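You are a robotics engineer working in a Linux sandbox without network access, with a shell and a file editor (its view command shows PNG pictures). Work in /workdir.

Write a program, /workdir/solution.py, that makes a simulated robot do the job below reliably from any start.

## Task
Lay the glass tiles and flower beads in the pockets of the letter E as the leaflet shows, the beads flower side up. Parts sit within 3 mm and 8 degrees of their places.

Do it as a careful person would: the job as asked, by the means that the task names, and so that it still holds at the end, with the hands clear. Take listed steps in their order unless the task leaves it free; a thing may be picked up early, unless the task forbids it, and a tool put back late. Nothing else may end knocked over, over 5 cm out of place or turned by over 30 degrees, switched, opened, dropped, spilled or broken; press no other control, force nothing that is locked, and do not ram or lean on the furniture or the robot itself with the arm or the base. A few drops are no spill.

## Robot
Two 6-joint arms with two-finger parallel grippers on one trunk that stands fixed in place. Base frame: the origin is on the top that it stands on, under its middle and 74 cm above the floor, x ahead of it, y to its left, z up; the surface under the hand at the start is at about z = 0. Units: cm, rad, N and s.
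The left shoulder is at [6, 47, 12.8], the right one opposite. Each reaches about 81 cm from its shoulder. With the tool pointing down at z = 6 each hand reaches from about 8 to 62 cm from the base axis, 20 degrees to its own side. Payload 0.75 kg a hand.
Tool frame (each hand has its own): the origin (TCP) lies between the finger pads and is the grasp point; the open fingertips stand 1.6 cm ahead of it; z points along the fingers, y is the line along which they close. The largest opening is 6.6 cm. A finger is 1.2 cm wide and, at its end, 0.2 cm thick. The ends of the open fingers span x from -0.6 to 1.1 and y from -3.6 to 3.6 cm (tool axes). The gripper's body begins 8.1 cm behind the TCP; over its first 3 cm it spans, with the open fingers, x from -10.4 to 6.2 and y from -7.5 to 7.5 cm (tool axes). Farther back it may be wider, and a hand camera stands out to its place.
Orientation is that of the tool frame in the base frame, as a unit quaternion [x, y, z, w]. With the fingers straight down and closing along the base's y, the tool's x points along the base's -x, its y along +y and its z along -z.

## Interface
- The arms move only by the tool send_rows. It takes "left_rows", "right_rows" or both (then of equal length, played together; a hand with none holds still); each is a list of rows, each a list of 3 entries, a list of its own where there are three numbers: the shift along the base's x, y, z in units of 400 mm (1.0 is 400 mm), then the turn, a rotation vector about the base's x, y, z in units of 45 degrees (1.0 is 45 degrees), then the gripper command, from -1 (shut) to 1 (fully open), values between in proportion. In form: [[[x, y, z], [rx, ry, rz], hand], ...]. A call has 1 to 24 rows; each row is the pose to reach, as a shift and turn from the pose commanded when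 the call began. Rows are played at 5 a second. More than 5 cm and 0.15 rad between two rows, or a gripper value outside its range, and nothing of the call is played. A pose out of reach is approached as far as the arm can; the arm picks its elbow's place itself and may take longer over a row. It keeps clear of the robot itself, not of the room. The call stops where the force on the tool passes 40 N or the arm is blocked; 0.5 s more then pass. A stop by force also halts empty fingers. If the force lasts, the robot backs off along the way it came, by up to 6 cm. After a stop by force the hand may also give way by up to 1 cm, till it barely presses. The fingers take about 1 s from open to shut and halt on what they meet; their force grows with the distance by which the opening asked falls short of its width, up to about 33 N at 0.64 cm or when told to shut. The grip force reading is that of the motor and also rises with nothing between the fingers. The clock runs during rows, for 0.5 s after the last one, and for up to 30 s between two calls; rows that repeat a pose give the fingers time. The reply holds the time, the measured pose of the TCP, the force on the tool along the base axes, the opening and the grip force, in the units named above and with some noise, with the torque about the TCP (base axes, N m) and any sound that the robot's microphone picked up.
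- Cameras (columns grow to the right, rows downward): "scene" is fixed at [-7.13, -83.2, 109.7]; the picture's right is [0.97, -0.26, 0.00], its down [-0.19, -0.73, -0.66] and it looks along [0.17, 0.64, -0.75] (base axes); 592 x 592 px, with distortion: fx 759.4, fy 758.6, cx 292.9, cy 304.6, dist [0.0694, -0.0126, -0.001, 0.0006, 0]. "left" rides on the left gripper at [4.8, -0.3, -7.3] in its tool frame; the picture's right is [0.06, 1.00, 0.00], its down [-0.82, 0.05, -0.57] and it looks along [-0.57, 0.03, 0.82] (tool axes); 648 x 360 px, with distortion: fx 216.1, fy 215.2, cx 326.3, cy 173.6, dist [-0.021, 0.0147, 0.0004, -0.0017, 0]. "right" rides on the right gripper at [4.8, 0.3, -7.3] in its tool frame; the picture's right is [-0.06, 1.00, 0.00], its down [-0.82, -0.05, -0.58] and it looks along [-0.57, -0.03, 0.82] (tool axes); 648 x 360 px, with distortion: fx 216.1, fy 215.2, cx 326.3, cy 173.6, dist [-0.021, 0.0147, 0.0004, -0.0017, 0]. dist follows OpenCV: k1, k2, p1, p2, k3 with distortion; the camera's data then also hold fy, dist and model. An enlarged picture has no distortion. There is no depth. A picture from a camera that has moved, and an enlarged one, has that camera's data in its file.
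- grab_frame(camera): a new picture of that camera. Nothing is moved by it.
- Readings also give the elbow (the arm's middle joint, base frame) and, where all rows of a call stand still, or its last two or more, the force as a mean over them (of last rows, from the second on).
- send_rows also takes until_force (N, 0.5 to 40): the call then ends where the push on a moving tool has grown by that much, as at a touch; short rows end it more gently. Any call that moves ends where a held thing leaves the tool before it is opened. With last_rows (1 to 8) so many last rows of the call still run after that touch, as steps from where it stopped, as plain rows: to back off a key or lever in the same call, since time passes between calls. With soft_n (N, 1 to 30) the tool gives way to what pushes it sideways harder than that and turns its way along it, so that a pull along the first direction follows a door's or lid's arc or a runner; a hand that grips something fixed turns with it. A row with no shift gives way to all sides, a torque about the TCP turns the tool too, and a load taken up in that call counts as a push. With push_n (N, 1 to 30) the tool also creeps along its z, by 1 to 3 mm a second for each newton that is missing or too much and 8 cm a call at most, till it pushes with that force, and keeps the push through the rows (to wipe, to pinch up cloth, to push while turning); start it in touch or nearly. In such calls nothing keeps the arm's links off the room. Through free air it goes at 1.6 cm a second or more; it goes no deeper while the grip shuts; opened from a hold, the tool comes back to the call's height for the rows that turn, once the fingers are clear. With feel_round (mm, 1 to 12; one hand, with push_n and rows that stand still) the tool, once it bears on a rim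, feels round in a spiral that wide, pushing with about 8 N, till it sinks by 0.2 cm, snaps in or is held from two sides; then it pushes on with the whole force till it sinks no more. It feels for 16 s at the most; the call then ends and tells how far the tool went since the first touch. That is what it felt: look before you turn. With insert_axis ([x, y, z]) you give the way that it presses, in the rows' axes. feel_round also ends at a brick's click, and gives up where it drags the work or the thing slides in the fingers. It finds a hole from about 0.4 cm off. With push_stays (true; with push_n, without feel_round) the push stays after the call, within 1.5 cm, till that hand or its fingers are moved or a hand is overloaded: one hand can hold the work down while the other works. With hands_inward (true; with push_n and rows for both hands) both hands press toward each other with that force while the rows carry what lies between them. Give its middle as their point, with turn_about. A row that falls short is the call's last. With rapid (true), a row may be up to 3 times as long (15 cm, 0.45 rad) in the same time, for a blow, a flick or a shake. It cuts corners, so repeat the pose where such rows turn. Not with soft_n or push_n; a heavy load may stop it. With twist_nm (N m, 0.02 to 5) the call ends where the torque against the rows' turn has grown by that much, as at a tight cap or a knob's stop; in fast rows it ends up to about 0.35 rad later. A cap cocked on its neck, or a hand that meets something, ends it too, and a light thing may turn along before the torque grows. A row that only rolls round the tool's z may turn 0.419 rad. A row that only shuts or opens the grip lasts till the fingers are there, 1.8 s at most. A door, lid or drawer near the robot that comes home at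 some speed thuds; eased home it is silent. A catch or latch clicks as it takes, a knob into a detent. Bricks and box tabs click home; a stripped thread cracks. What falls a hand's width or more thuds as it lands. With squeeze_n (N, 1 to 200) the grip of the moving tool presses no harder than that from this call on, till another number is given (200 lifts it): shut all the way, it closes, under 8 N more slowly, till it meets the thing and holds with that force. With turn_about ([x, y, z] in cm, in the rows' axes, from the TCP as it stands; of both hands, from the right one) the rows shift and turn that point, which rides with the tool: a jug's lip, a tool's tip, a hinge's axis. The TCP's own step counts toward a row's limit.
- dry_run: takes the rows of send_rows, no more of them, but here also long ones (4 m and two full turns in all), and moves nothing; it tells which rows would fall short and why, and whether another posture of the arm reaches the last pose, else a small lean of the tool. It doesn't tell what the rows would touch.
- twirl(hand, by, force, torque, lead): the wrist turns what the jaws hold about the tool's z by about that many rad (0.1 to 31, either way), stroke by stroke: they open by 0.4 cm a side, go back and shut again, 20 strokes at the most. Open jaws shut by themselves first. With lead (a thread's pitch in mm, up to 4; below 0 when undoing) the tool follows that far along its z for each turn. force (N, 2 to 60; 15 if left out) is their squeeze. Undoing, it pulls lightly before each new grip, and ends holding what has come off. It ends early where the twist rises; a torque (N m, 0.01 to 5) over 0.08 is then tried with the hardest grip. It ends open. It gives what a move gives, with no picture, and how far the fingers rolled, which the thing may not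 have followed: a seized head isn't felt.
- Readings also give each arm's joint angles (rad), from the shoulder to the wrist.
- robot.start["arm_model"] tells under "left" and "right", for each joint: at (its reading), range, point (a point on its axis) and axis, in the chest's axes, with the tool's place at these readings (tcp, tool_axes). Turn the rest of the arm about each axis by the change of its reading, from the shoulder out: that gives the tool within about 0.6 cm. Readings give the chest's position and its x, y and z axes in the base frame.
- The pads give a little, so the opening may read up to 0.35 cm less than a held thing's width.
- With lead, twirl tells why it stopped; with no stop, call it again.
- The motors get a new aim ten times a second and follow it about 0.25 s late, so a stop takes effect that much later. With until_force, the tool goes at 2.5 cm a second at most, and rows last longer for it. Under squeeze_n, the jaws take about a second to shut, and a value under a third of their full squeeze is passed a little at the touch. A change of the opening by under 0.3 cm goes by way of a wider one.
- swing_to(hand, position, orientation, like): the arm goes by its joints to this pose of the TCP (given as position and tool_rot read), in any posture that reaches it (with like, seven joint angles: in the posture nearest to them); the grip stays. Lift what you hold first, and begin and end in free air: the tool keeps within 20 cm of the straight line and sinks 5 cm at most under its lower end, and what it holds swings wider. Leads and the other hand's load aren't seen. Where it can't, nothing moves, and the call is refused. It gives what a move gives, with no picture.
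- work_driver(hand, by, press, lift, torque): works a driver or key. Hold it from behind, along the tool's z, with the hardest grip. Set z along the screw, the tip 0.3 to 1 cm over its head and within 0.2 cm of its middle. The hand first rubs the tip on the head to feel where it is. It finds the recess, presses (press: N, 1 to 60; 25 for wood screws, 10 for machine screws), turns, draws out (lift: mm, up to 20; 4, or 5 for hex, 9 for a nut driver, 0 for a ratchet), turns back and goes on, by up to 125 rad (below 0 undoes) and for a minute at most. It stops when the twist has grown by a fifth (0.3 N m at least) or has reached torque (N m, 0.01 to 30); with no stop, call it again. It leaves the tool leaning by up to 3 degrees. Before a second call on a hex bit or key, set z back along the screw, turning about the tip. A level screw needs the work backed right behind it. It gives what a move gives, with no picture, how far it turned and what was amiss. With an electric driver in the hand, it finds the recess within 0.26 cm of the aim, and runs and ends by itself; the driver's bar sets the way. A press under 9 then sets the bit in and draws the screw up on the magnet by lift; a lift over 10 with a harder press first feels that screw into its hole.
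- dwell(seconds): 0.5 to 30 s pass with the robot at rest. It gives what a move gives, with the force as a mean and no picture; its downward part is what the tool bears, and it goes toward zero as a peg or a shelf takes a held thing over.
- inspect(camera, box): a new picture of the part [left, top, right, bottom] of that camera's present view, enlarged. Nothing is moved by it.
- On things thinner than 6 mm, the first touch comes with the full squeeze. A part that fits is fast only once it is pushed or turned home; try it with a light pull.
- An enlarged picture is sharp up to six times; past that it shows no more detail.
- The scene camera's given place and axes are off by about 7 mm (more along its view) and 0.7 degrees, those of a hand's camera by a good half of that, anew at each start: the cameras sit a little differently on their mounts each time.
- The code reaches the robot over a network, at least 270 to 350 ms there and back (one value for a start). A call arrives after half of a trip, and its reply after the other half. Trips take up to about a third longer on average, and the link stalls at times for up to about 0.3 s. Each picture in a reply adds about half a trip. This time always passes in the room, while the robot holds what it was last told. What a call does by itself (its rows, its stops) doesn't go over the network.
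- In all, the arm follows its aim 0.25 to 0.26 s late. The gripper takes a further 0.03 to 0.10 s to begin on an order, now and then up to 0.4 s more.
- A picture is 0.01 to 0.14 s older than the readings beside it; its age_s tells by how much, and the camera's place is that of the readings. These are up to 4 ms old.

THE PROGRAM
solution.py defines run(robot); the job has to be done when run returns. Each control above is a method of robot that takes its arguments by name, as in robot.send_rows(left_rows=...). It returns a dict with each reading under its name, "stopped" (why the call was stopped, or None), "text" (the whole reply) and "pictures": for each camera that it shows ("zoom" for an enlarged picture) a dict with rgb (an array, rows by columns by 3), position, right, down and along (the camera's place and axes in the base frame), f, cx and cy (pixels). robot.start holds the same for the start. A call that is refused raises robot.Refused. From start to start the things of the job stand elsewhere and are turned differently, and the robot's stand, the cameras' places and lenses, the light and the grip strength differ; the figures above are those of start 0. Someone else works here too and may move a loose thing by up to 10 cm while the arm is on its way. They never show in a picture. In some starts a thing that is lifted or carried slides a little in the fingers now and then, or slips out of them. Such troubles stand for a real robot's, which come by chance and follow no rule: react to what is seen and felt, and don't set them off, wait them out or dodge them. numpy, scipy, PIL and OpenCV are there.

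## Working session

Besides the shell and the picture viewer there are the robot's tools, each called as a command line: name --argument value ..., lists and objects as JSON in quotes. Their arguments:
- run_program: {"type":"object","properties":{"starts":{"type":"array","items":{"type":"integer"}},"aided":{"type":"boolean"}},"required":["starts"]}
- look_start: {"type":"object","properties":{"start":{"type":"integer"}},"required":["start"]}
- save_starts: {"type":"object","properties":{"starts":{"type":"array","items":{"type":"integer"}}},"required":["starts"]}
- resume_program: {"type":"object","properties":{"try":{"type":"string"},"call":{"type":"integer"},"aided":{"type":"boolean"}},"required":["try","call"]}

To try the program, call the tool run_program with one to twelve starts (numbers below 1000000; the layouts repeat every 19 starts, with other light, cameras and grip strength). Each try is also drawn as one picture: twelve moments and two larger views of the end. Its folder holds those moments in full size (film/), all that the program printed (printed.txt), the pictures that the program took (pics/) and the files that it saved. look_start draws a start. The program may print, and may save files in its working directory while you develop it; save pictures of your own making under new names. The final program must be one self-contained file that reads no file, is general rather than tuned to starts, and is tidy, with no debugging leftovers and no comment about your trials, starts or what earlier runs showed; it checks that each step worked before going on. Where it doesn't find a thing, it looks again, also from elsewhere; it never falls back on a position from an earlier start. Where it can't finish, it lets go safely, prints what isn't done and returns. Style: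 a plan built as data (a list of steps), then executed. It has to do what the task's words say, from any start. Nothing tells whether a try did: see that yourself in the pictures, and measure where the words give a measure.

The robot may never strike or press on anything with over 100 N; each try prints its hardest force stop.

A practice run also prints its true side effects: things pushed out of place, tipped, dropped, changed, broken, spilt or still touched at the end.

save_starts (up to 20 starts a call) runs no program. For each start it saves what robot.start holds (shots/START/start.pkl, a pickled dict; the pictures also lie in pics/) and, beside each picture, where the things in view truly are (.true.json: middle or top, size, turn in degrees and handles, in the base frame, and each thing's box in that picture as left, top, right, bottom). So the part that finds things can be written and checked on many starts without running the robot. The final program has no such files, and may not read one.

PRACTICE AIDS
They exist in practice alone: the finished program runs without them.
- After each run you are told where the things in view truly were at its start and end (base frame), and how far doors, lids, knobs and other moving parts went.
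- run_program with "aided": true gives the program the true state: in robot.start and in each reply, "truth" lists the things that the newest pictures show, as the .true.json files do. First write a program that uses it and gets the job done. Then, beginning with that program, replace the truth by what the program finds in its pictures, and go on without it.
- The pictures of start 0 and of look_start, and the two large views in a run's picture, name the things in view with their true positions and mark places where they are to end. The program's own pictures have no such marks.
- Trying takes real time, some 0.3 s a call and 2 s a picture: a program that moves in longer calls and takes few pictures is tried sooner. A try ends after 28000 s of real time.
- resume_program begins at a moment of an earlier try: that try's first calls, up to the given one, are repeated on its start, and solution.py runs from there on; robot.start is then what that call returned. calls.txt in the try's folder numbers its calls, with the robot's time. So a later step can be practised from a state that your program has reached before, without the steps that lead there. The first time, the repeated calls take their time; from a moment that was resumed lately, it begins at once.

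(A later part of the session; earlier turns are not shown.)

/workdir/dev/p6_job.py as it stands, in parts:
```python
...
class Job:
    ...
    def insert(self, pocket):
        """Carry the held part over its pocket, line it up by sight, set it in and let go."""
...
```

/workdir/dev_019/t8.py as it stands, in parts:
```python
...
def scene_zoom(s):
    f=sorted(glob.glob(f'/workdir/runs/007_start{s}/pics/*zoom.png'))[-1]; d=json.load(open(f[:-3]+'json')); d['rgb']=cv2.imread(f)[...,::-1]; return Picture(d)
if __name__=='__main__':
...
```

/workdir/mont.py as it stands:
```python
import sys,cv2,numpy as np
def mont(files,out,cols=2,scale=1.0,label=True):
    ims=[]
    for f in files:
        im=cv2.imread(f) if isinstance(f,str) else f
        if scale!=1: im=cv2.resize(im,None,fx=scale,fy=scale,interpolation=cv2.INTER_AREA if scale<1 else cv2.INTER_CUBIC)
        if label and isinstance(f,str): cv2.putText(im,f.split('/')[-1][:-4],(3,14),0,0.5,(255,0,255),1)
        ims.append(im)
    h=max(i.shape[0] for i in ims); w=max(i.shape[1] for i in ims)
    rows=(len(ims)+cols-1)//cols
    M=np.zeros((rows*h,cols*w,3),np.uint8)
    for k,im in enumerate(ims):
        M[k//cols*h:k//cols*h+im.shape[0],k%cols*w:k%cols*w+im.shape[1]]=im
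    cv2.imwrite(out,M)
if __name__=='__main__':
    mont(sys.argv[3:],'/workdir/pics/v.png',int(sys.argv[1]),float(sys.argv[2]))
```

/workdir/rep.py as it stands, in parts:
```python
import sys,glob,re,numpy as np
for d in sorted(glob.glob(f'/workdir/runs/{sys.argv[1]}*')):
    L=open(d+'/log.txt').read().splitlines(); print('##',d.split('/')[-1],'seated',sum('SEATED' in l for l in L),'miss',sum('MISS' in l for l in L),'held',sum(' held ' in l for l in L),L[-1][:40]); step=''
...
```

View /workdir/runs/026_start6040/film.png

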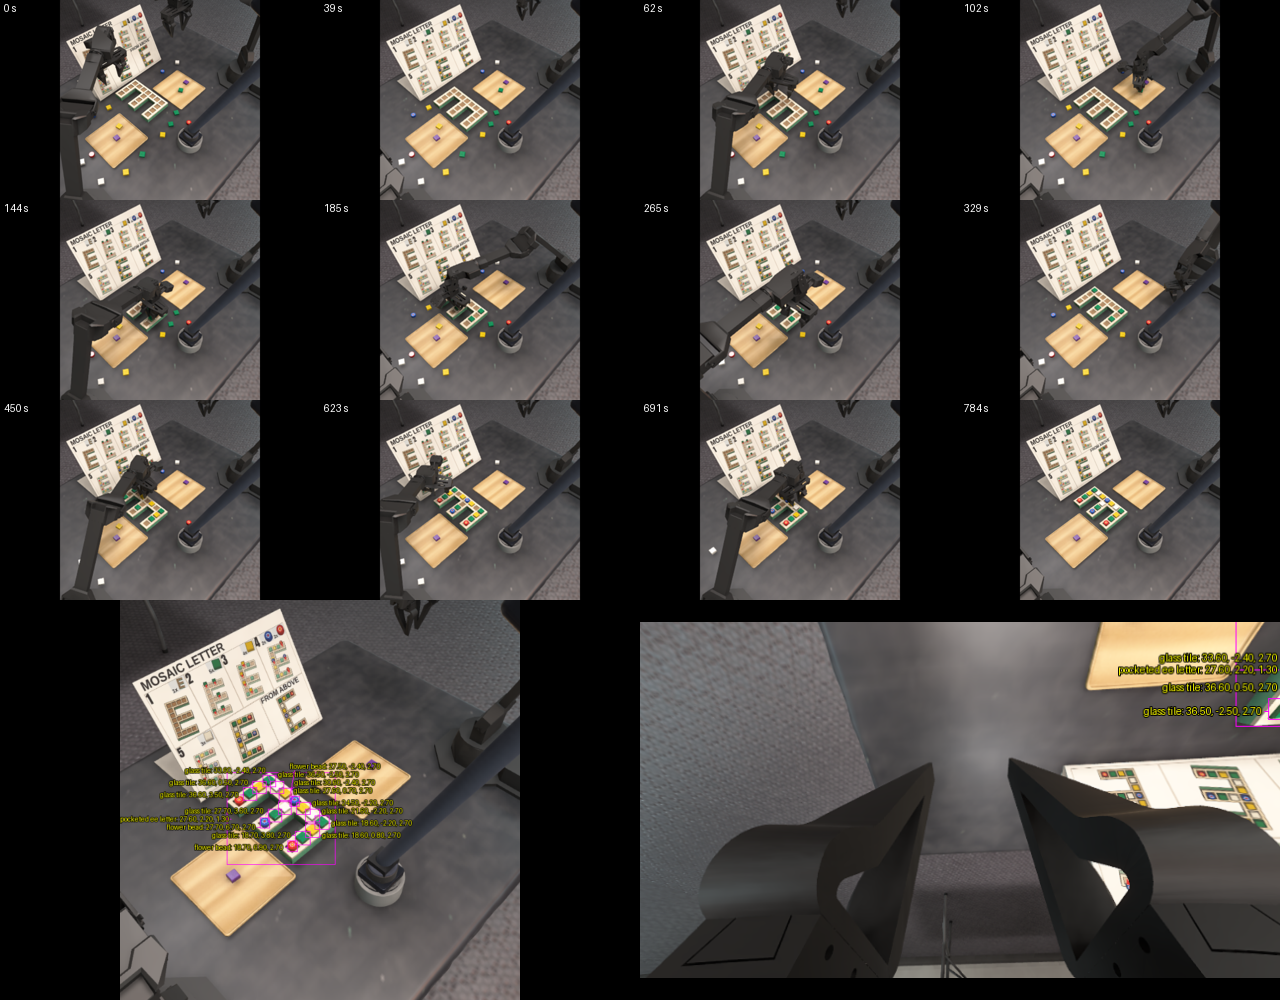

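```bash
cd /workdir && cat > dev/endview.py <<'EOF'
# usage: endview.py RUNPREFIX [first] [count]: the three review pictures of each run (found without a log), plus the letter in the last scene frame
import sys,glob,os,json,cv2,numpy as np
sys.path.insert(0,'/workdir')
from mont import mont
ims=[]
D=sorted(glob.glob(f'/workdir/runs/{sys.argv[1]}*'))
a=int(sys.argv[2]) if len(sys.argv)>2 else 0; n=int(sys.argv[3]) if len(sys.argv)>3 else 6
for d in D[a:a+n]:
    C=[l.split() for l in open(d+'/calls.txt').read().splitlines() if l[:1].isdigit()]
    F=sorted(glob.glob(d+'/pics/*zoom.png'),key=lambda f:int(os.path.basename(f).split('_')[0]))
    ins=[i for i,c in enumerate(C) if c[-1]=='inspect']
    # walk back: pictures whose preceding calls include a dry_run directly followed by a move belong to the review or later
    k=len(ins)-1
    while k>0 and any(C[j][-1]=='dry_run' for j in range(ins[k-1],ins[k])): k-=1
    ks=list(range(k+1,len(ins)))
    print(d,len(F),len(ins),ks)
    for k in ks[:3]:
        im=cv2.imread(F[k]); cv2.putText(im,'%s %d'%(d.split('_')[-1],k),(3,22),0,0.8,(0,0,255),2); ims.append(im)
mont(ims,'/workdir/pics/v.png',3,0.68)
EOF
python3 dev/endview.py 026
```

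```text
/workdir/runs/026_start1007 198 198 [192, 193, 194, 195, 196, 197]
/workdir/runs/026_start1011 199 199 [192, 193, 194, 195, 196, 197, 198]
/workdir/runs/026_start29 207 207 [203, 204, 205, 206]
/workdir/runs/026_start3012 196 196 [192, 193, 194, 195]
/workdir/runs/026_start52 190 190 [185, 186, 187, 188, 189]
/workdir/runs/026_start6040 217 217 [212, 213, 214, 215, 216]
```

View /workdir/pics/v.png

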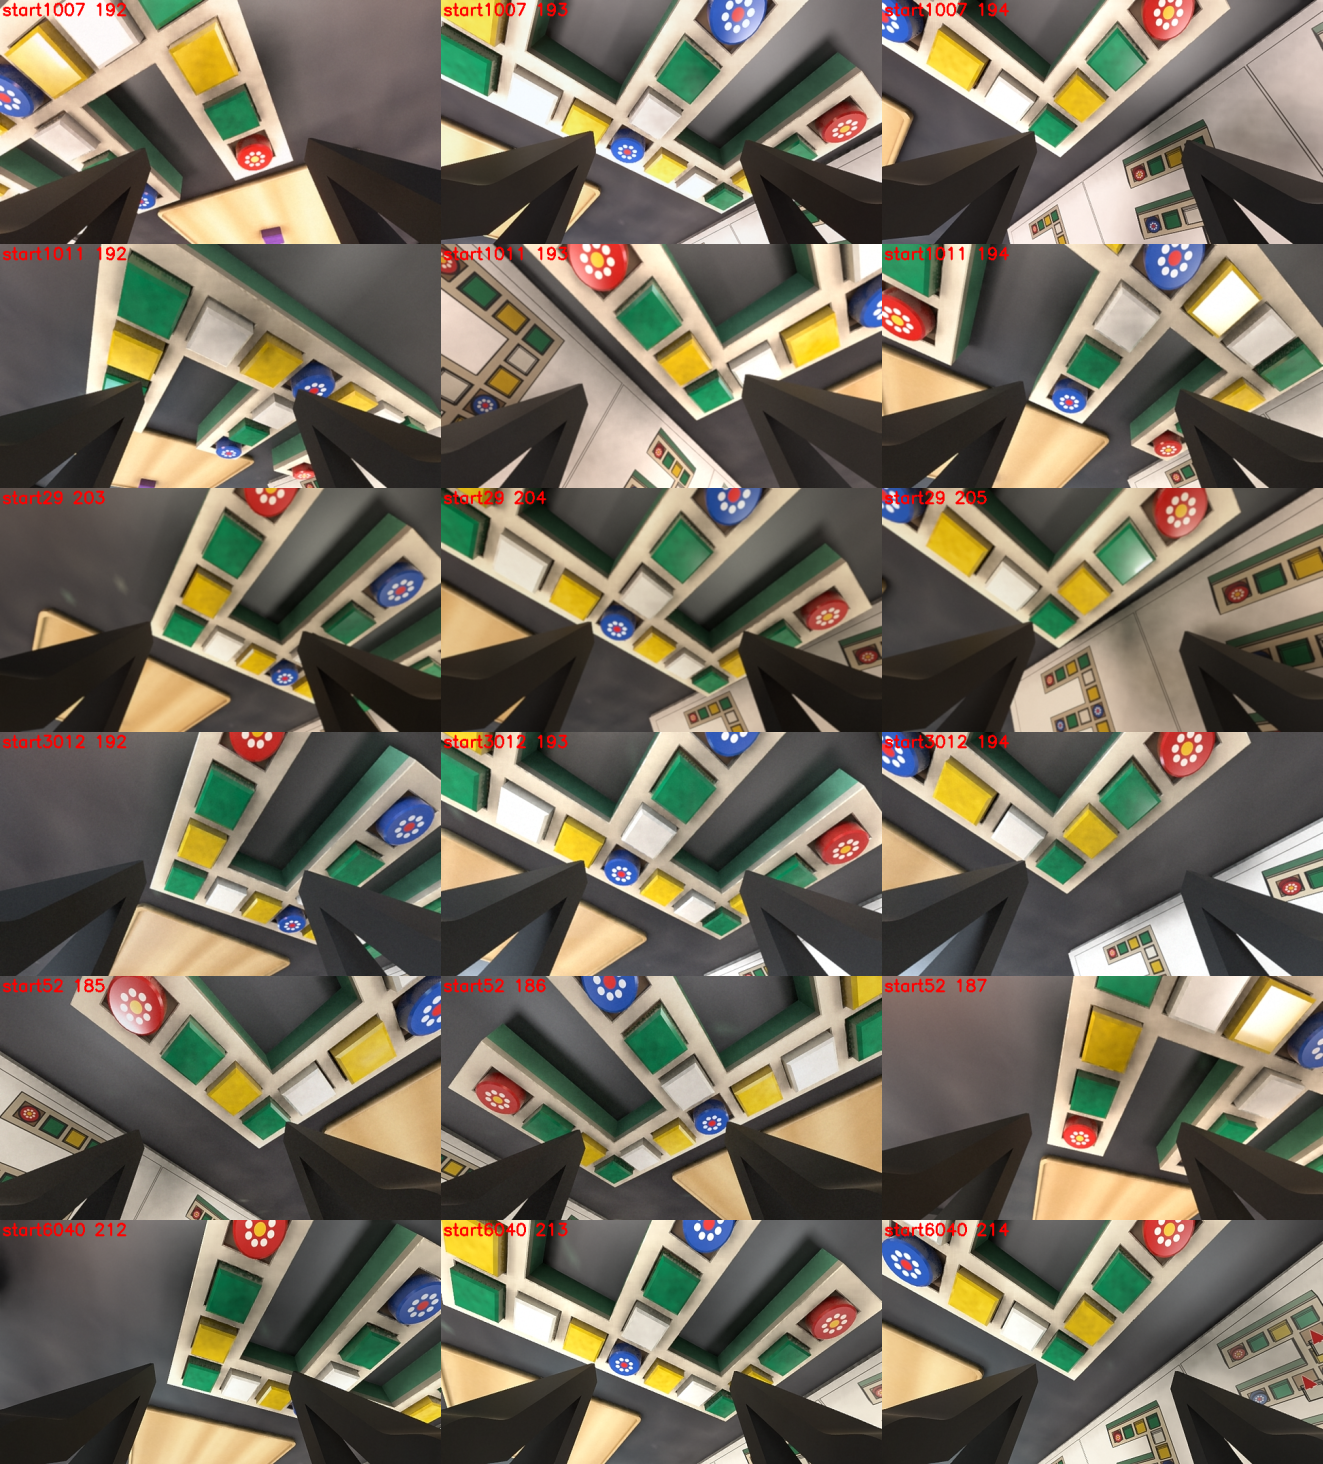

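```bash
cd /workdir && grep -n "pick\|gone\|TROUBLE" runs/026_start1011/log.txt | cut -c1-160; echo; grep -n "pick\|gone\|TROUBLE\|=====" runs/024_start1011/log.txt | cut -c1-160 | head -60; cat dev/inject.py
```

```text
69:  82.2 p12 pick left green [15.72  8.38 -0.03] [39.83 -1.32  0.59 -0.28  0.  ] 0.01 3.70  
139: 130.4 p29 pick right green [  4.74 -13.22  -0.16] [33.81  1.61  0.46 -0.68  0.  ] 0.06 3.70  
194: 167.7 p42 pick right green [15.1   0.4  -0.11] [48.28  1.38  0.51 -0.8   0.  ] 0.08 3.70  
240: 198.1 p53 pick right green [ 30.27 -15.87   0.3 ] [39.5   0.91  0.92  0.32  0.  ] 0.02 3.70  
285: 236.0 p63 pick left green [39.78 15.77 -0.05] [46.01 -0.75  0.57 -0.89  0.  ] 0.11 3.70  
327: 265.5 p73 pick left yellow [19.48 26.89  0.4 ] [24.21 -0.98  1.07 -0.05  0.21] 0.30 3.70  
366: 298.0 p82 pick right yellow [ 41.67 -30.83   0.2 ] [39.18  0.43  0.87 -0.53  0.21] 0.38 3.70  
405: 331.2 p91 pick right yellow [ 32.18 -37.17   0.19] [27.98  0.36  0.81 -0.78  0.  ] 0.08 3.70  
458: 379.4 p105 pick left yellow [23.98 37.01  0.06] [20.58 -0.51  0.68  0.44  0.  ] 0.03 3.70  
497: 407.9 p114 pick left blue [38.34 23.72 -0.08] [39.86 -0.62  0.54  0.43  0.  ] 0.03 3.70  
553: 455.6 p130 pick right blue [ 14.77 -36.9    0.14] [13.4   0.86  0.85 -0.03 -0.38] 2.83 3.70  
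594: 499.0 p139 pick right red [ 23.4  -14.4    0.18] [36.97  1.08  0.8   0.08  0.  ] 0.00 3.70  
637: 532.9 p149 pick left red [23.81 14.9   0.26] [36.71 -1.06  0.88 -0.4   0.  ] 0.02 3.70  
679: 563.5 p159 pick left white [33.2  36.01  0.25] [29.35 -0.38  0.87 -0.75  0.  ] 0.08 3.70  
721: 594.8 p169   gone white [ 18.31 -17.67]
728: 605.6 p170 pick left white [32.48 16.63  0.5 ] [40.3  -0.85  1.12  0.01  0.  ] 0.00 3.70  
777: 643.0 p181 pick right white [ 10.77 -30.21   0.21] [17.47  1.29  0.88 -0.33 -0.21] 0.36 3.70  

1:   0.0 p-1 ===== find the letter and the leaflet
4:   6.5 p1 ===== calibrate the left hand
15:  20.6 p4 ===== calibrate the right hand
27:  38.5 p7 ===== match the two hands
38:  58.2 p9 ===== list the parts
58:  63.4 p10 ===== lay the green tile of row 1, column 1
65:  72.9 p11 pick left green [15.75  8.3  -0.02] [39.91 -1.32  0.6  -0.28  0.  ] 0.01 3.70 
101:  94.6 p20 ===== lay the green tile of row 1, column 3
109: 108.1 p21 pick right green [  4.83 -13.43   0.4 ] [33.6   1.6   1.02 -0.68  0.  ] 0.06 3.70 
155: 143.9 p32 ===== lay the green tile of row 4, column 3
162: 157.1 p33 pick right green [ 30.23 -15.96   0.31] [39.4   0.91  0.93  0.32  0.  ] 0.02 3.70 
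195: 177.3 p41 ===== lay the green tile of row 7, column 1
202: 191.9 p42 pick left green [15.14  0.41 -0.1 ] [47.47 -1.38  0.52  0.39  0.  ] 0.02 3.70 
235: 213.0 p50 ===== lay the green tile of row 7, column 3
242: 221.0 p51 pick left green [39.8  15.77 -0.12] [46.03 -0.75  0.5   0.69  0.  ] 0.07 3.70 
274: 242.0 p59 ===== lay the yellow tile of row 1, column 2
280: 249.7 p60 pick left yellow [19.47 26.77  0.33] [24.31 -0.98  1.   -0.04  0.21] 0.30 3.70 
313: 270.5 p68 ===== lay the yellow tile of row 3, column 1
320: 282.9 p69 pick right yellow [ 41.7  -30.85   0.15] [39.2   0.42  0.82 -0.53  0.21] 0.38 3.70 
352: 305.6 p77 ===== lay the yellow tile of row 5, column 1
358: 314.4 p78 pick right yellow [ 32.15 -37.2    0.29] [27.95  0.36  0.91 -0.79  0.  ] 0.08 3.70 
409: 352.3 p90 ===== lay the yellow tile of row 7, column 2
420: 366.9 p94 pick left yellow [23.99 37.03  0.05] [20.58 -0.51  0.67  0.45  0.  ] 0.03 3.70 
458: 393.8 p103 ===== lay the blue bead of row 4, column 1
465: 401.7 p104 pick left blue [38.37 23.7  -0.03] [39.89 -0.62  0.59 -0.35  0.  ] 0.02 3.70 
511: 430.0 p115 ===== lay the blue bead of row 4, column 4
528: 454.4 p121 pick right blue [ 14.7  -36.87   0.07] [13.37  0.86  0.82 -0.04 -0.56] 1.50 3.70 
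531: 454.4 p122   gone blue [ 14.7  -36.87]
532: 454.4 p122 TROUBLE the part is not where it was 
573: 461.9 p124 TROUBLE the part is out of reach 
610: 473.7 p125 TROUBLE the part is out of reach 
647: 485.3 p126 TROUBLE the part is out of reach 
684: 496.7 p127 TROUBLE the part is out of reach 
686: 496.7 p127   gone blue [  7.49 -37.03]
715: 566.7 p141   gone white [4.47 7.2 ]
716: 566.7 p141   gone white [ 18.4  -16.39]
756: 572.8 p143 TROUBLE the part is out of reach 
757: 572.8 p143 ===== lay the red bead of row 1, column 4
763: 588.2 p144 pick right red [ 23.35 -14.56   0.23] [36.81  1.08  0.85  0.09  0.  ] 0.00 3.70 
804: 614.4 p154 ===== lay the red bead of row 7, column 4
811: 627.0 p155 pick left red [23.85 14.83  0.26] [36.79 -1.06  0.88 -0.39  0.  ] 0.02 3.70 
848: 649.2 p164 ===== lay the white tile of row 2, column 1
854: 658.6 p165 pick left white [33.25 36.01  0.28] [29.4  -0.38  0.9  -0.75  0.  ] 0.08 3.70 
894: 682.9 p175 ===== lay the white tile of row 4, column 2
900: 689.8 p176 pick left white [32.55 16.55  0.48] [40.41 -0.85  1.1   0.02  0.  ] 0.00 3.70 
945: 716.2 p187 ===== lay the white tile of row 6, column 1
952: 728.9 p188 pick right white [ 10.71 -30.2    0.21] [17.47  1.3   0.88 -0.33 -0.21] 0.36 3.70 
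1000: 764.9 p201 ===== review the pockets
1018: 775.2 p204 ===== put right the green tile of row 1, column 1
1023: 780.0 p205 ===== put right the green tile of row 1, column 3
1024: 780.0 p205 ===== put right the green tile of row 4, column 3
1025: 780.0 p205 ===== put right the green tile of row 7, column 1
1030: 783.6 p206 ===== put right the green tile of row 7, column 3
1031: 783.6 p206 ===== put right the yellow tile of row 1, column 2
1032: 783.6 p206 ===== put right the yellow tile of row 3, column 1
1037: 787.0 p207 ===== put right the yellow tile of row 5, column 1
1038: 787.0 p207 ===== put right the yellow tile of row 7, column 2
1039: 787.0 p207 ===== put right the blue bead of row 4, column 1
1044: 789.9 p208 ===== put right the blue bead of row 4, column 4
1082: 799.2 p209 TROUBLE the part is out of reach 
# practice only: let parts fall or hang on the rim
rng = np.random.default_rng(int(abs(time.time() * 1000)) % 2 ** 31)
INJ = dict(done=set(), mode=None)
_insert, _send, _sight = Job.insert, Arm.send, Job.sight_pocket
def let_fall(arm):
    for g in (2 * 3.0 / 6.6 - 1, -1):
        arm.reading = arm.robot.send_rows(**{arm.side + '_rows': [[[0, 0, 0], [0, 0, 0], g]] * 2})
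    arm.width = arm.reading[arm.side + '_grip_width']
    log('NOTE INJECT', INJ['mode'], arm.tip()[:3, 3], arm.width); INJ['mode'] = None
def insert(self, pocket):
    if pocket not in INJ['done']:
        INJ['done'].add(pocket); INJ['mode'] = rng.choice(MODES)
    return _insert(self, pocket)
def send(self, aims, touching=False):
    if INJ['mode'] == 'transit' and len(aims) > 4:
        _send(self, aims[:rng.integers(2, len(aims))], touching); let_fall(self); raise Trouble('injected slip')
    return _send(self, aims, touching)
def sight(self, pocket, doubt):
    seat, miss = _sight(self, pocket, doubt); arm = self.load.arm if self.load else None
    if INJ['mode'] == 'over':
        a = rng.uniform(0, 6.3); arm.step(self.bringing(seat @ shift(*rng.uniform(0, 1.5) * rot_z(a)[:2, 0]), 2.0)); let_fall(arm); raise Trouble('injected slip')
    if INJ['mode'] == 'rim' and miss[2] < 1.1:
        a = rng.uniform(0, 6.3); arm.step(self.bringing(seat @ shift(*rng.uniform(0.2, 0.45) * rot_z(a)[:2, 0]), 0.6, turn=False))
        log('NOTE INJECT rim'); INJ['mode'] = None
        self.release(2.9); self.table.filled.append(pocket); self.verdicts(arm.look(WIDE_BOX), [pocket])[pocket] or self.confirm(pocket); raise Trouble('injection passed the check')
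    return seat, miss
MODES = ['transit', 'over', 'rim', 'rim']
Job.insert, Arm.send, Job.sight_pocket = insert, send, sight
```

```bash
cd /workdir && sed -n 283,410p dev/p6_job.py; cat dev/p5_table.py
```

```text
            for middle in table.strays(pic, colour, near):
                part = self.examine(colour, middle)
                if part:
                    return part
        self.last_place = near * [1, 1, 0]

    def examine(self, colour, middle):
        """Fit a part of any attitude in two close pictures."""
        table, shape, found = self.table, shape_of(colour), []
        pics = [self.view(self.arms, middle, 6.5, turn, ASLANT / 2, AHEAD_BOX) for turn in (1.2, -1.2)]
        for pic, second in (pics, pics[::-1]):
            hidden, hidden_second = pic.mask(pic.fingers, 2), second.mask(second.fingers, 2)
            sight = next((spot for spot in table.strays(pic, colour, middle) if norm(spot - middle) < 2.5), middle)
            for fit in fit_anyhow(pic, inv(pic.pose) @ shift(*sight), shape, hidden):
                place = pic.pose @ fit.pose
                if (table.can_lie(place, shape) and outlined(pic, fit.pose, shape, hidden) > 0.8
                        and part_colour(pic, fit.pose, shape, hidden) == colour):
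                    other = fit_edges(second, inv(second.pose) @ place, shape.edges, (0.15, 0.15, 0.15, 0.02, 0.02, 0.02),
                                      (8, 5, 3, 2), 0.02, hidden=hidden_second)
                    upright = face_up(pic, fit.pose, shape) or face_up(second, other.pose, shape)
                    found.append(((fit.score + other.score) / 2, place, upright))
        score, place, upright = max(found, key=lambda match: match[0], default=(0, np.eye(4), False))
        log('NOTE examine', colour, middle, score, carry(place, [0, 0, 0.6]), np.degrees([tilt_of(place), yaw_of(place)]), upright)  # DEV
        if score < 0.42 or any(norm((place - other)[:3, 3]) < 0.8 for other in table.places(colour)):
            return None
        part = Part(colour, place)
        part.measured, part.astray, part.upright = True, True, upright
        table.loose = [other for other in table.loose if other.measured or other.distance(place[:2, 3]) > 2] + [part]
        return part

    # choosing

    def picks(self, part):
        """The holds on a loose part. A tile in a tight place may also be taken off its middle."""
        period = np.pi if tilt_of(part.pose) > 0.6 else part.shape.period if part.measured else np.pi / 4
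        lack = self.table.obstacles(but=part)
        found = holds(self.arms, part.pose, period, lack)
        if (found and found[0].cost < 2.5) or part.shape.round or part.astray:
            return found
        return holds(self.arms, part.pose, period, lack, (0, 0.6, -0.6))

    def drops(self, pocket):
        return holds(self.arms, self.table.seat(pocket), shape_of(COLOURS[pocket]).period, self.table.obstacles(letter=False))

    def choose(self, pocket):
        """The loose part for this pocket that leaves the best ones for the other pockets of its colour."""
        colour = COLOURS[pocket]
        if not self.listed(colour):
            self.search(colour)
        parts = self.listed(colour)
        pockets = [pocket] + [p for p in COLOURS if COLOURS[p] == colour and p != pocket and p not in self.table.filled]
        picks, drops = [self.picks(part) for part in parts], [self.drops(p) for p in pockets]
        costs = np.array([[effort(pick, drop) + 3 * part.failures for part, pick in zip(parts, picks)] for drop in drops])
        log('choose', pocket, colour, costs.round(1).tolist())  # DEV
        costs[0] -= 2 * NO_WAY
        return parts[linear_sum_assignment(costs)[1][0]]

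    def ways(self, part, pocket):
        """The holds on a part, the best first, each with whether it serves the pocket too."""
        picks, drops = self.picks(part), self.drops(pocket)
        direct = [(cost, pick, True) for cost, pick, _ in pairs(picks, drops)]
        relayed = [(pick.cost + RELAY_COST + (drops[0].cost if drops else 0), pick, False) for pick in picks]
        ways = {}
        for _, pick, serves in sorted(direct + relayed, key=lambda way: way[0] + 4 * part.shuns(way[1])):
            ways.setdefault(id(pick), (pick, serves))
        return list(ways.values())

    # handling

    def fetch(self, pocket):
        """Choose a part for a pocket, look at it closely and pick it up."""
        if self.lost:
            self.find_lost()
        part = next((part for part in self.table.loose if part.astray), None) or self.choose(pocket)
        if part.astray and part.upright and part.colour == COLOURS[pocket] and self.table.holds(pocket, part.pose):
            self.table.loose.remove(part)
            return self.table.filled.append(pocket)
        part.failures += 1
        if not part.astray and not self.look_over(part, pocket):
            return
        last_resort = [(hold, False) for hold in askew_holds(self.arms, part.pose, self.table.obstacles(but=part))]
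        for hold, serves in self.ways(part, pocket)[:8] + last_resort:
            hold.arm.opening = hold.opening
            a_little_nearer = shift(*rot_z(hold.arm.polar(hold.tip)[1]) @ [-0.3, 0, 0]) @ hold.tip
            if self.go(hold.arm, over(hold, hold.tip, 2.4), a_little_nearer):
                part.shunned.append(yaw_of(hold.tip))
                self.reach_round(part, hold)
                return self.lift(part, hold, serves and not part.astray)
        part.astray = False
        raise Trouble('the part is out of reach')

    def look_over(self, part, pocket):
        """Measure a part and what stands round it from close by. Tells whether it is there and suits the pocket."""
        table, ways, part.measured = self.table, self.ways(part, pocket), False
        if part.failures > 4:
            self.strike_off(part)
            return False
        pic = self.view([ways[0][0].arm] if ways else self.arms, part.pose[:3, 3] + [0, 0, 0.6], 8)
        if table.from_letter(part.pose[:3, 3]) < 4:
            self.track_letter(pic, 1.0)
        self.note_parts(pic, part)
        if not self.measure(pic, part, 1.0):
            return False
        part.tray = Overview(pic, TRAY_HIGH, 0.12, table.covered(pic)).tray_beside(part.pose[:2, 3])
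        if part.tray is not None: log('  tray', (inv(part.tray) @ part.pose)[:2, 3] - TRAY_HALF)  # DEV
        return part.colour == COLOURS[pocket]

    def sight_part(self, part, hold, doubt):
        """Look at a part from between the fingers, and tell where their tips have to go."""
        if not self.measure(hold.arm.look(CLOSE_BOX), part, doubt):
            raise Trouble('the part is not where it was')
        return grip_pose(part.pose, yaw_of(hold.tip if hold.askew else part.pose), hold.lean, hold.offset)

    def reach_round(self, part, hold):
        """Lower the fingers round a part, looking as they go down. If they rest on something, they are narrowed."""
        arm = hold.arm
        log('pick', arm.side, part.colour, part.pose[:3, 3], arm.polar(hold.tip), hold.cost, hold.opening, "NOTE offset" * bool(hold.offset), "NOTE askew" * hold.askew)  # DEV
        part.pose = turned_like(part.pose, yaw_of(hold.tip), part.shape.period)
        tip = self.sight_part(part, hold, 0.9)
        arm.step(over(hold, tip, 1.1), turn=True)
        for opening, leeway in ((hold.opening, 0.13), (AMPLE if hold.askew else NARROW - 0.1, 0.32)):
            arm.opening = opening
            arm.settle(over(hold, tip, 1.0), (opening - 2.2) / 5, 0.4, 3)
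            if (arm.tip() - tip)[2, 3] > 1.45:
                raise Trouble('something is in the way of the fingers')
            for _ in range(2):
                arm.settle(tip, 0.2, 0.09, 2)
                tip = self.sight_part(part, hold, 0.3)


# ------------------------------------------------------------------ what stands on the table

GRIP_HEIGHT, CRUISE = 0.62, 5.8
AMPLE, ROOMY, NARROW = 4.5, 3.7, 2.9
LEAN_RANGE = np.radians([-33, 43])
# The robot's own body as capsules: two ends, the radius, and the radius that the arms refuse to enter.
ROBOT_BODY = [((0, 0, -9), (0, 0, 1), 4.6, 4.6), ((0, 0, 5), (-12, 0, 56), 2.6, 2.6),
              ((6, 47, 0), (6, 47, 13), 7.0, 9.4), ((6, -47, 0), (6, -47, 13), 7.0, 9.4)]


class Part:
    """A loose part. Until it is measured from close by, its turn is unknown and its colour a guess."""

    def __init__(self, colour, at):
        self.colour, self.pose, self.measured, self.failures = colour, at, False, 0
        self.tray = None       # the pose of a tray that stands beside it
        self.shunned = []      # the yaws of the holds that have failed on it
        self.seen = None       # its pose in the frame of the camera that measured it last
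        self.arm = None        # the arm that holds it
        self.astray = False    # whether it has fallen, and may lie tilted or on the letter
        self.upright = True    # whether any flower is on top
        self.ready = False     # whether it is held so that it can go straight into its pocket

    @property
    def shape(self):
        return shape_of(self.colour)

    @property
    def held(self):
        """Its pose in the tip frame of the hand that holds it."""
        return inv(self.arm.tip_in_camera) @ self.seen

    @property
    def lean(self):
        """The lean of the holding hand at which it is level."""
        return np.arctan2(-self.held[0, 2], -self.held[2, 2])

    def held_well(self):
        """Whether the hand stays clear of the letter when it sets the part into a pocket."""
        lowest = carry(inv(self.held), hand_points(2 * PART_HALF)[0])[:, 2].min()
        return lowest > POCKET_DEPTH - 0.2 and LEAN_RANGE[0] - 0.08 < self.lean < LEAN_RANGE[1]

    def shuns(self, hold):
        """How often the fingers have failed to close on it from about this direction."""
        return sum(abs(wrap(yaw_of(hold.tip) - yaw, np.pi)) < 0.6 for yaw in self.shunned)

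    def distance(self, xy):
        return norm(self.pose[:2, 3] - xy[:2])


@lru_cache
def hand_points(opening):
    """Points on the fingers, the camera and the gripper's body in the tip frame, and the room that each wants."""
    fingers = [(x, side * (opening / 2 + y), -back) for back in (0, 0.4, 0.9, 1.5, 2.2, 3, 4.5, 7) for side in (1, -1)
               for x in (-0.5 - 0.37 * back, 0, 0.5 + 0.2 * back) for y in (0.1 * back, 0.15 + 0.455 * back)]
    body = grid(np.linspace(-10.85, 5.75, 7), np.linspace(-7.5, 7.5, 5), [-9.65])
    camera = [(x, y, z) for x, z in ((6.3, -7.5), (7.7, -9.55)) for y in (-2.3, 0, 2.3)]
    points = np.vstack([fingers, camera, body, body[::2] - [0, 0, 4], body[::2] * [0.7, 0.7, 2.3]])
    return points, np.minimum(0.3 - 0.12 * points[:, 2], 1.5)


def grip_pose(place, yaw, lean, offset):
    """Where the fingertips go to hold a part whose underside is at this place, offset ahead of its middle."""
    centre = carry(place, [0, 0, PART_HIGH / 2]) + offset * rot_z(yaw)[:, 0]
    return pointing(centre + [0, 0, GRIP_HEIGHT - PART_HIGH / 2 + 0.25 * abs(np.sin(lean))], yaw, lean)


class Table:
    """What is known of the letter, the leaflet and the parts."""

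    def __init__(self):
        self.letter = self.leaflet = None
        self.loose, self.filled = [], []

    def seat(self, pocket):
        """The pose of a part that sits in a pocket."""
        return self.letter @ seat_in_letter(pocket)

    def holds(self, pocket, place):
        """Whether a part at this place sits in a pocket."""
        offset = inv(self.seat(pocket)) @ place
        return norm(offset[:3, 3]) < 0.3 and tilt_of(offset) < 0.09

    def can_lie(self, place, shape):
        """Whether a part could lie like this: neither in the air, nor inside the letter or a part in its pocket."""
        middle = carry(inv(self.letter) @ place, [0, 0, PART_HIGH / 2])
        return (-0.5 < carry(place, shape.corners)[:, 2].min() < LETTER_TOP + (0.3 if tilt_of(place) > 0.09 else 1.1)
                and not any(np.all((bar.min(0) < middle) & (middle < bar.max(0) - [0, 0, 0.3])) for bar in LETTER_BARS)
                and all(norm(middle - pocket_at(pocket)) > 1 for pocket in self.filled))

    def places(self, colour):
        """The poses of the parts of a colour that are in their pockets or have been measured on the table."""
        return ([self.seat(pocket) for pocket in self.filled if COLOURS[pocket] == colour]
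                + [part.pose for part in self.loose if part.colour == colour and part.measured])

    def from_letter(self, spot):
        return norm(np.maximum(np.abs(carry(inv(self.letter), spot))[:2] - OUTLINE.max(0)[:2], 0))

    def room(self, spot):
        """The distance from a point on the table to the nearest part or to the letter."""
        return min([self.from_letter(spot) + PART_HALF] + [part.distance(spot) for part in self.loose])

    def covered(self, pic, letter=True):
        """The pixels in which no loose part is looked for."""
        camera = inv(pic.pose)
        bodies = [carry(camera @ self.leaflet, LEAFLET + np.sign(LEAFLET - [5, 0, 0]) * [0.7, 1.2, 1.2])]
        bodies += [carry(camera, 1.1 * radius * circle(12) + centre)
                   for a, b, radius, _ in ROBOT_BODY for centre in np.linspace(a, b, 24) if centre[2] > -1]
        if letter:
            bodies += [carry(camera @ self.letter, bar + 0.3 * np.sign(bar - bar.mean(0))) for bar in LETTER_BARS]
            bodies += [carry(camera @ self.seat(pocket), 1.2 * TILE.corners) for pocket in self.filled]
        return pic.mask(bodies + pic.fingers, 3)

    def strays(self, pic, colour, near):
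        """Points on the lines of sight on which a picture may show a part of this colour that is not accounted for."""
        known = [carry(inv(pic.pose) @ place, 1.05 * TILE.corners) for place in self.places(colour)]
        return Overview(pic, LETTER_TOP, 0.2, self.covered(pic, letter=False) | pic.mask(known)).patches(colour, near)

    def obstacles(self, but=None, letter=True):
        """A function that tells how badly a hand lacks room: 0 not at all, 1 when it touches something."""
        boxes = [(self.letter @ shift(*bar.mean(0)), np.ptp(bar, axis=0) / 2) for bar in LETTER_BARS if letter]
        boxes += [(self.seat(pocket), (PART_HALF, PART_HALF, PART_HIGH)) for pocket in self.filled]
        boxes += [(part.pose, (PART_HALF, PART_HALF, PART_HIGH) if part.measured else (1.3, 1.3, 1.4))
                  for part in self.loose if part is not but]
        boxes.append((np.eye(4), (200, 200, 0)))
        if but and but.tray is not None:
            boxes.append((but.tray, (TRAY_HALF, TRAY_HALF, TRAY_HIGH + but.pose[2, 3])))
        frames, halves = np.array([inv(T) for T, _ in boxes]), np.array([half for _, half in boxes])
        slope = np.array([-LEAFLET_HIGH, LEAFLET_RUN]) / np.hypot(LEAFLET_HIGH, LEAFLET_RUN)
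        leaflet = inv(self.leaflet)

        def lack(tip, opening):
            points, wanted = hand_points(opening)
            points = carry(tip, points)
            beyond = np.abs(points @ frames[:, :3, :3].transpose(0, 2, 1) + frames[:, None, :3, 3]) - halves[:, None]
            gaps = [(norm(np.maximum(beyond, 0), axis=-1) + np.minimum(beyond.max(-1), 0)).min(0)]
            x, y, z = carry(leaflet, points).T
            gaps.append(np.max([slope @ [x, z], np.abs(y) - LEAFLET_HALF, x - LEAFLET_DEEP, z - LEAFLET_HIGH], 0) - 0.5)
            for a, b, _, radius in ROBOT_BODY:
                axis = np.subtract(b, a)
                foot = a + np.clip((points - a) @ axis / (axis @ axis), 0, 1)[:, None] * axis
                gaps.append(np.maximum(norm(points - foot, axis=1) - radius, -0.15))
            gap = np.min(gaps, 0)
            return max(0, np.max(1 - gap / np.where(gap > 0, wanted, 0.3)))
        return lack


# ------------------------------------------------------------------ choosing poses and routes

LEANS = {np.radians(degrees): cost for degrees, cost in
         ((0, 0), (12, 0.6), (-12, 0.7), (22, 1.5), (-22, 1.6), (32, 3.0), (-32, 3.0))}
RELAY_COST, NO_WAY = 6.0, 1000.0
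Hold = namedtuple('Hold', 'cost arm tip opening lean offset askew', defaults=[False])


def over(hold, tip, height):
    """A pose on the way down to a hold. An askew one is approached along the fingers."""
    ahead = -np.tan(hold.lean) if hold.askew else hold.offset / 2.4
    return shift(*height * rot_z(yaw_of(tip)) @ [ahead, 0, 1]) @ tip


def pose_cost(arm, tip, opening, lack):
    strain = max(arm.strain(tip), arm.strain(shift(z=max(CRUISE - tip[2, 3], 0)) @ tip))
    if np.isinf(strain):
        return np.inf
    tight = lack(tip, opening)
    return strain + 4 * tight ** 2 if tight < 1.7 else np.inf


def rated(arm, tip, lack, lean=0.0, offset=0.0):
    """A hold with its cost, and with the opening that leaves the fingers enough room."""
    cost, opening = pose_cost(arm, tip, ROOMY, lack), ROOMY
    if cost > 1.2 and np.isfinite(arm.strain(tip)):
        cost, opening = min((cost, opening), (pose_cost(arm, tip, NARROW, lack) + 0.6, NARROW))
    return Hold(cost + LEANS[lean] / 2 + 2 * abs(offset), arm, tip, opening, lean, offset)


def easiest(options):
    return sorted((hold for hold in options if np.isfinite(hold.cost)), key=lambda hold: hold.cost)


def turns(period):
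    return np.arange(0, 2 * np.pi - 0.01, period)


def holds(arms, place, period, lack, offsets=(0,)):
    """Every way to have the fingers round a part at this place, the easiest first."""
    return easiest(rated(arm, grip_pose(place, yaw_of(place) + turn, lean, offset), lack, lean, offset)
                   for arm, lean, turn, offset in product(arms, LEANS, turns(period), offsets))


def askew_holds(arms, place, lack):
    """The last resort very near a shoulder or very far: leaning all the way along the arm, however the part is turned."""
    found = []
    for arm, (lean, side), offset in product(arms, ((-0.66, 1), (0.75, -1)), (0, 0.35)):
        tip = grip_pose(place, arm.polar(place)[1], lean, side * offset)
        found.append(Hold(pose_cost(arm, tip, AMPLE, lack) + offset, arm, tip, AMPLE, lean, side * offset, True))
    return easiest(found)


def puts(part, place, lack, tilt=0.0):
    """Every way to have a held part on a place, level or tilted, the easiest first."""
    resting = pose(rot_y(tilt), (0, 0, -carry(pose(rot_y(tilt)), part.shape.corners)[:, 2].min()))
    return easiest(rated(part.arm, place @ flat(0, 0, 0, turn) @ resting @ inv(part.held), lack)
                   for turn in turns(part.shape.period))


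def pairs(picks, drops):
    """The picks and drops that suit each other, with their cost, the easiest first."""
    return sorted(((pick.cost + drop.cost, pick, drop) for pick, drop in product(picks, drops)
                   if pick.arm is drop.arm and pick.lean == drop.lean), key=lambda pair: pair[0])


def effort(picks, drops):
    """The cost of the best way from a place to a pocket, with or without a stop on the table."""
    if not picks or not drops:
        return NO_WAY
    return min([picks[0].cost + drops[0].cost + RELAY_COST] + [cost for cost, _, _ in pairs(picks, drops)[:1]])


def routes(arm, goal, lack):
    """Chains of poses to a goal: up, round the shoulder and down. The roomiest comes first."""
    start, end = arm.polar(arm.tip()), arm.polar(goal)
    near = norm((arm.tip() - goal)[:2, 3]) < 12
    found = []
    for lift, (inner, outer) in product((0, 7, 15), ((0, 99), (22, 99), (22, 40), (26, 26))):
        raised = [np.r_[p[:2], max(p[2], CRUISE + lift), p[3:]] for p in (start, end)]
        drawn = [np.r_[np.clip(p[0], inner, outer), p[1:]] for p in raised]
        corners, chain, aloft = [start, raised[0], drawn[0], drawn[1], raised[1], end], [], []
        for leg, (a, b) in enumerate(zip(corners, corners[1:])):
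            d = b - a
            size = max(norm([d[0], d[1] * max(a[0], b[0]), d[2]]) / 4.4, np.hypot(d[1] + d[3], d[4]) / 0.14)
            if size > 0.05:
                poses = [arm.from_polar(*a + d * s) for s in np.linspace(0, 1, int(size) + 2)[1:]]
                chain += poses + poses[-1:]
                aloft += poses if 0 < leg < 4 else []
        if all(np.isfinite(arm.strain(tip)) for tip in aloft):
            tight = max([lack(shift(z=-0.7) @ tip, max(arm.opening, 2.2)) for tip in aloft[:-1]], default=0)
            found.append((5 * tight + 0.02 * len(chain), chain[:-1] or [goal]))
            if tight == 0 and (near or len(found) > 3):
                break
    return [chain for cost, chain in sorted(found, key=lambda route: route[0]) if cost < 10]


def viewpoints(arm, target, height, turn, slant, lack):
    """Poses from which the hand's camera sees a point, the easiest first."""
    x, y = (target - arm.shoulder)[:2]
    found = []
    for lean, more, lift in product(np.radians([0, 15, -15, 22, 30, -30]), (0, 0.5, -0.5, 1.2, -1.2, 2, -2), (0, 5)):
        hand = pointing([0, 0, height + lift], np.arctan2(y, x) + turn + more, lean)
        camera, sight = (hand @ inv(arm.tip_in_camera))[:3, 3], hand[:3, :3] @ [-0.2, 0, 1]
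        tip = shift(*(target - camera - sight * (target[2] - camera[2]) / sight[2])) @ hand
        cost = pose_cost(arm, tip, WIDEST, lack) + (2 + 4 * slant) * abs(lean - slant) + abs(more) + 0.15 * lift
        found.append((cost + 0.3 * max(0, 20 - arm.polar(tip)[0]), tip))
    return [view for view in sorted(found, key=lambda view: view[0]) if np.isfinite(view[0])]
```

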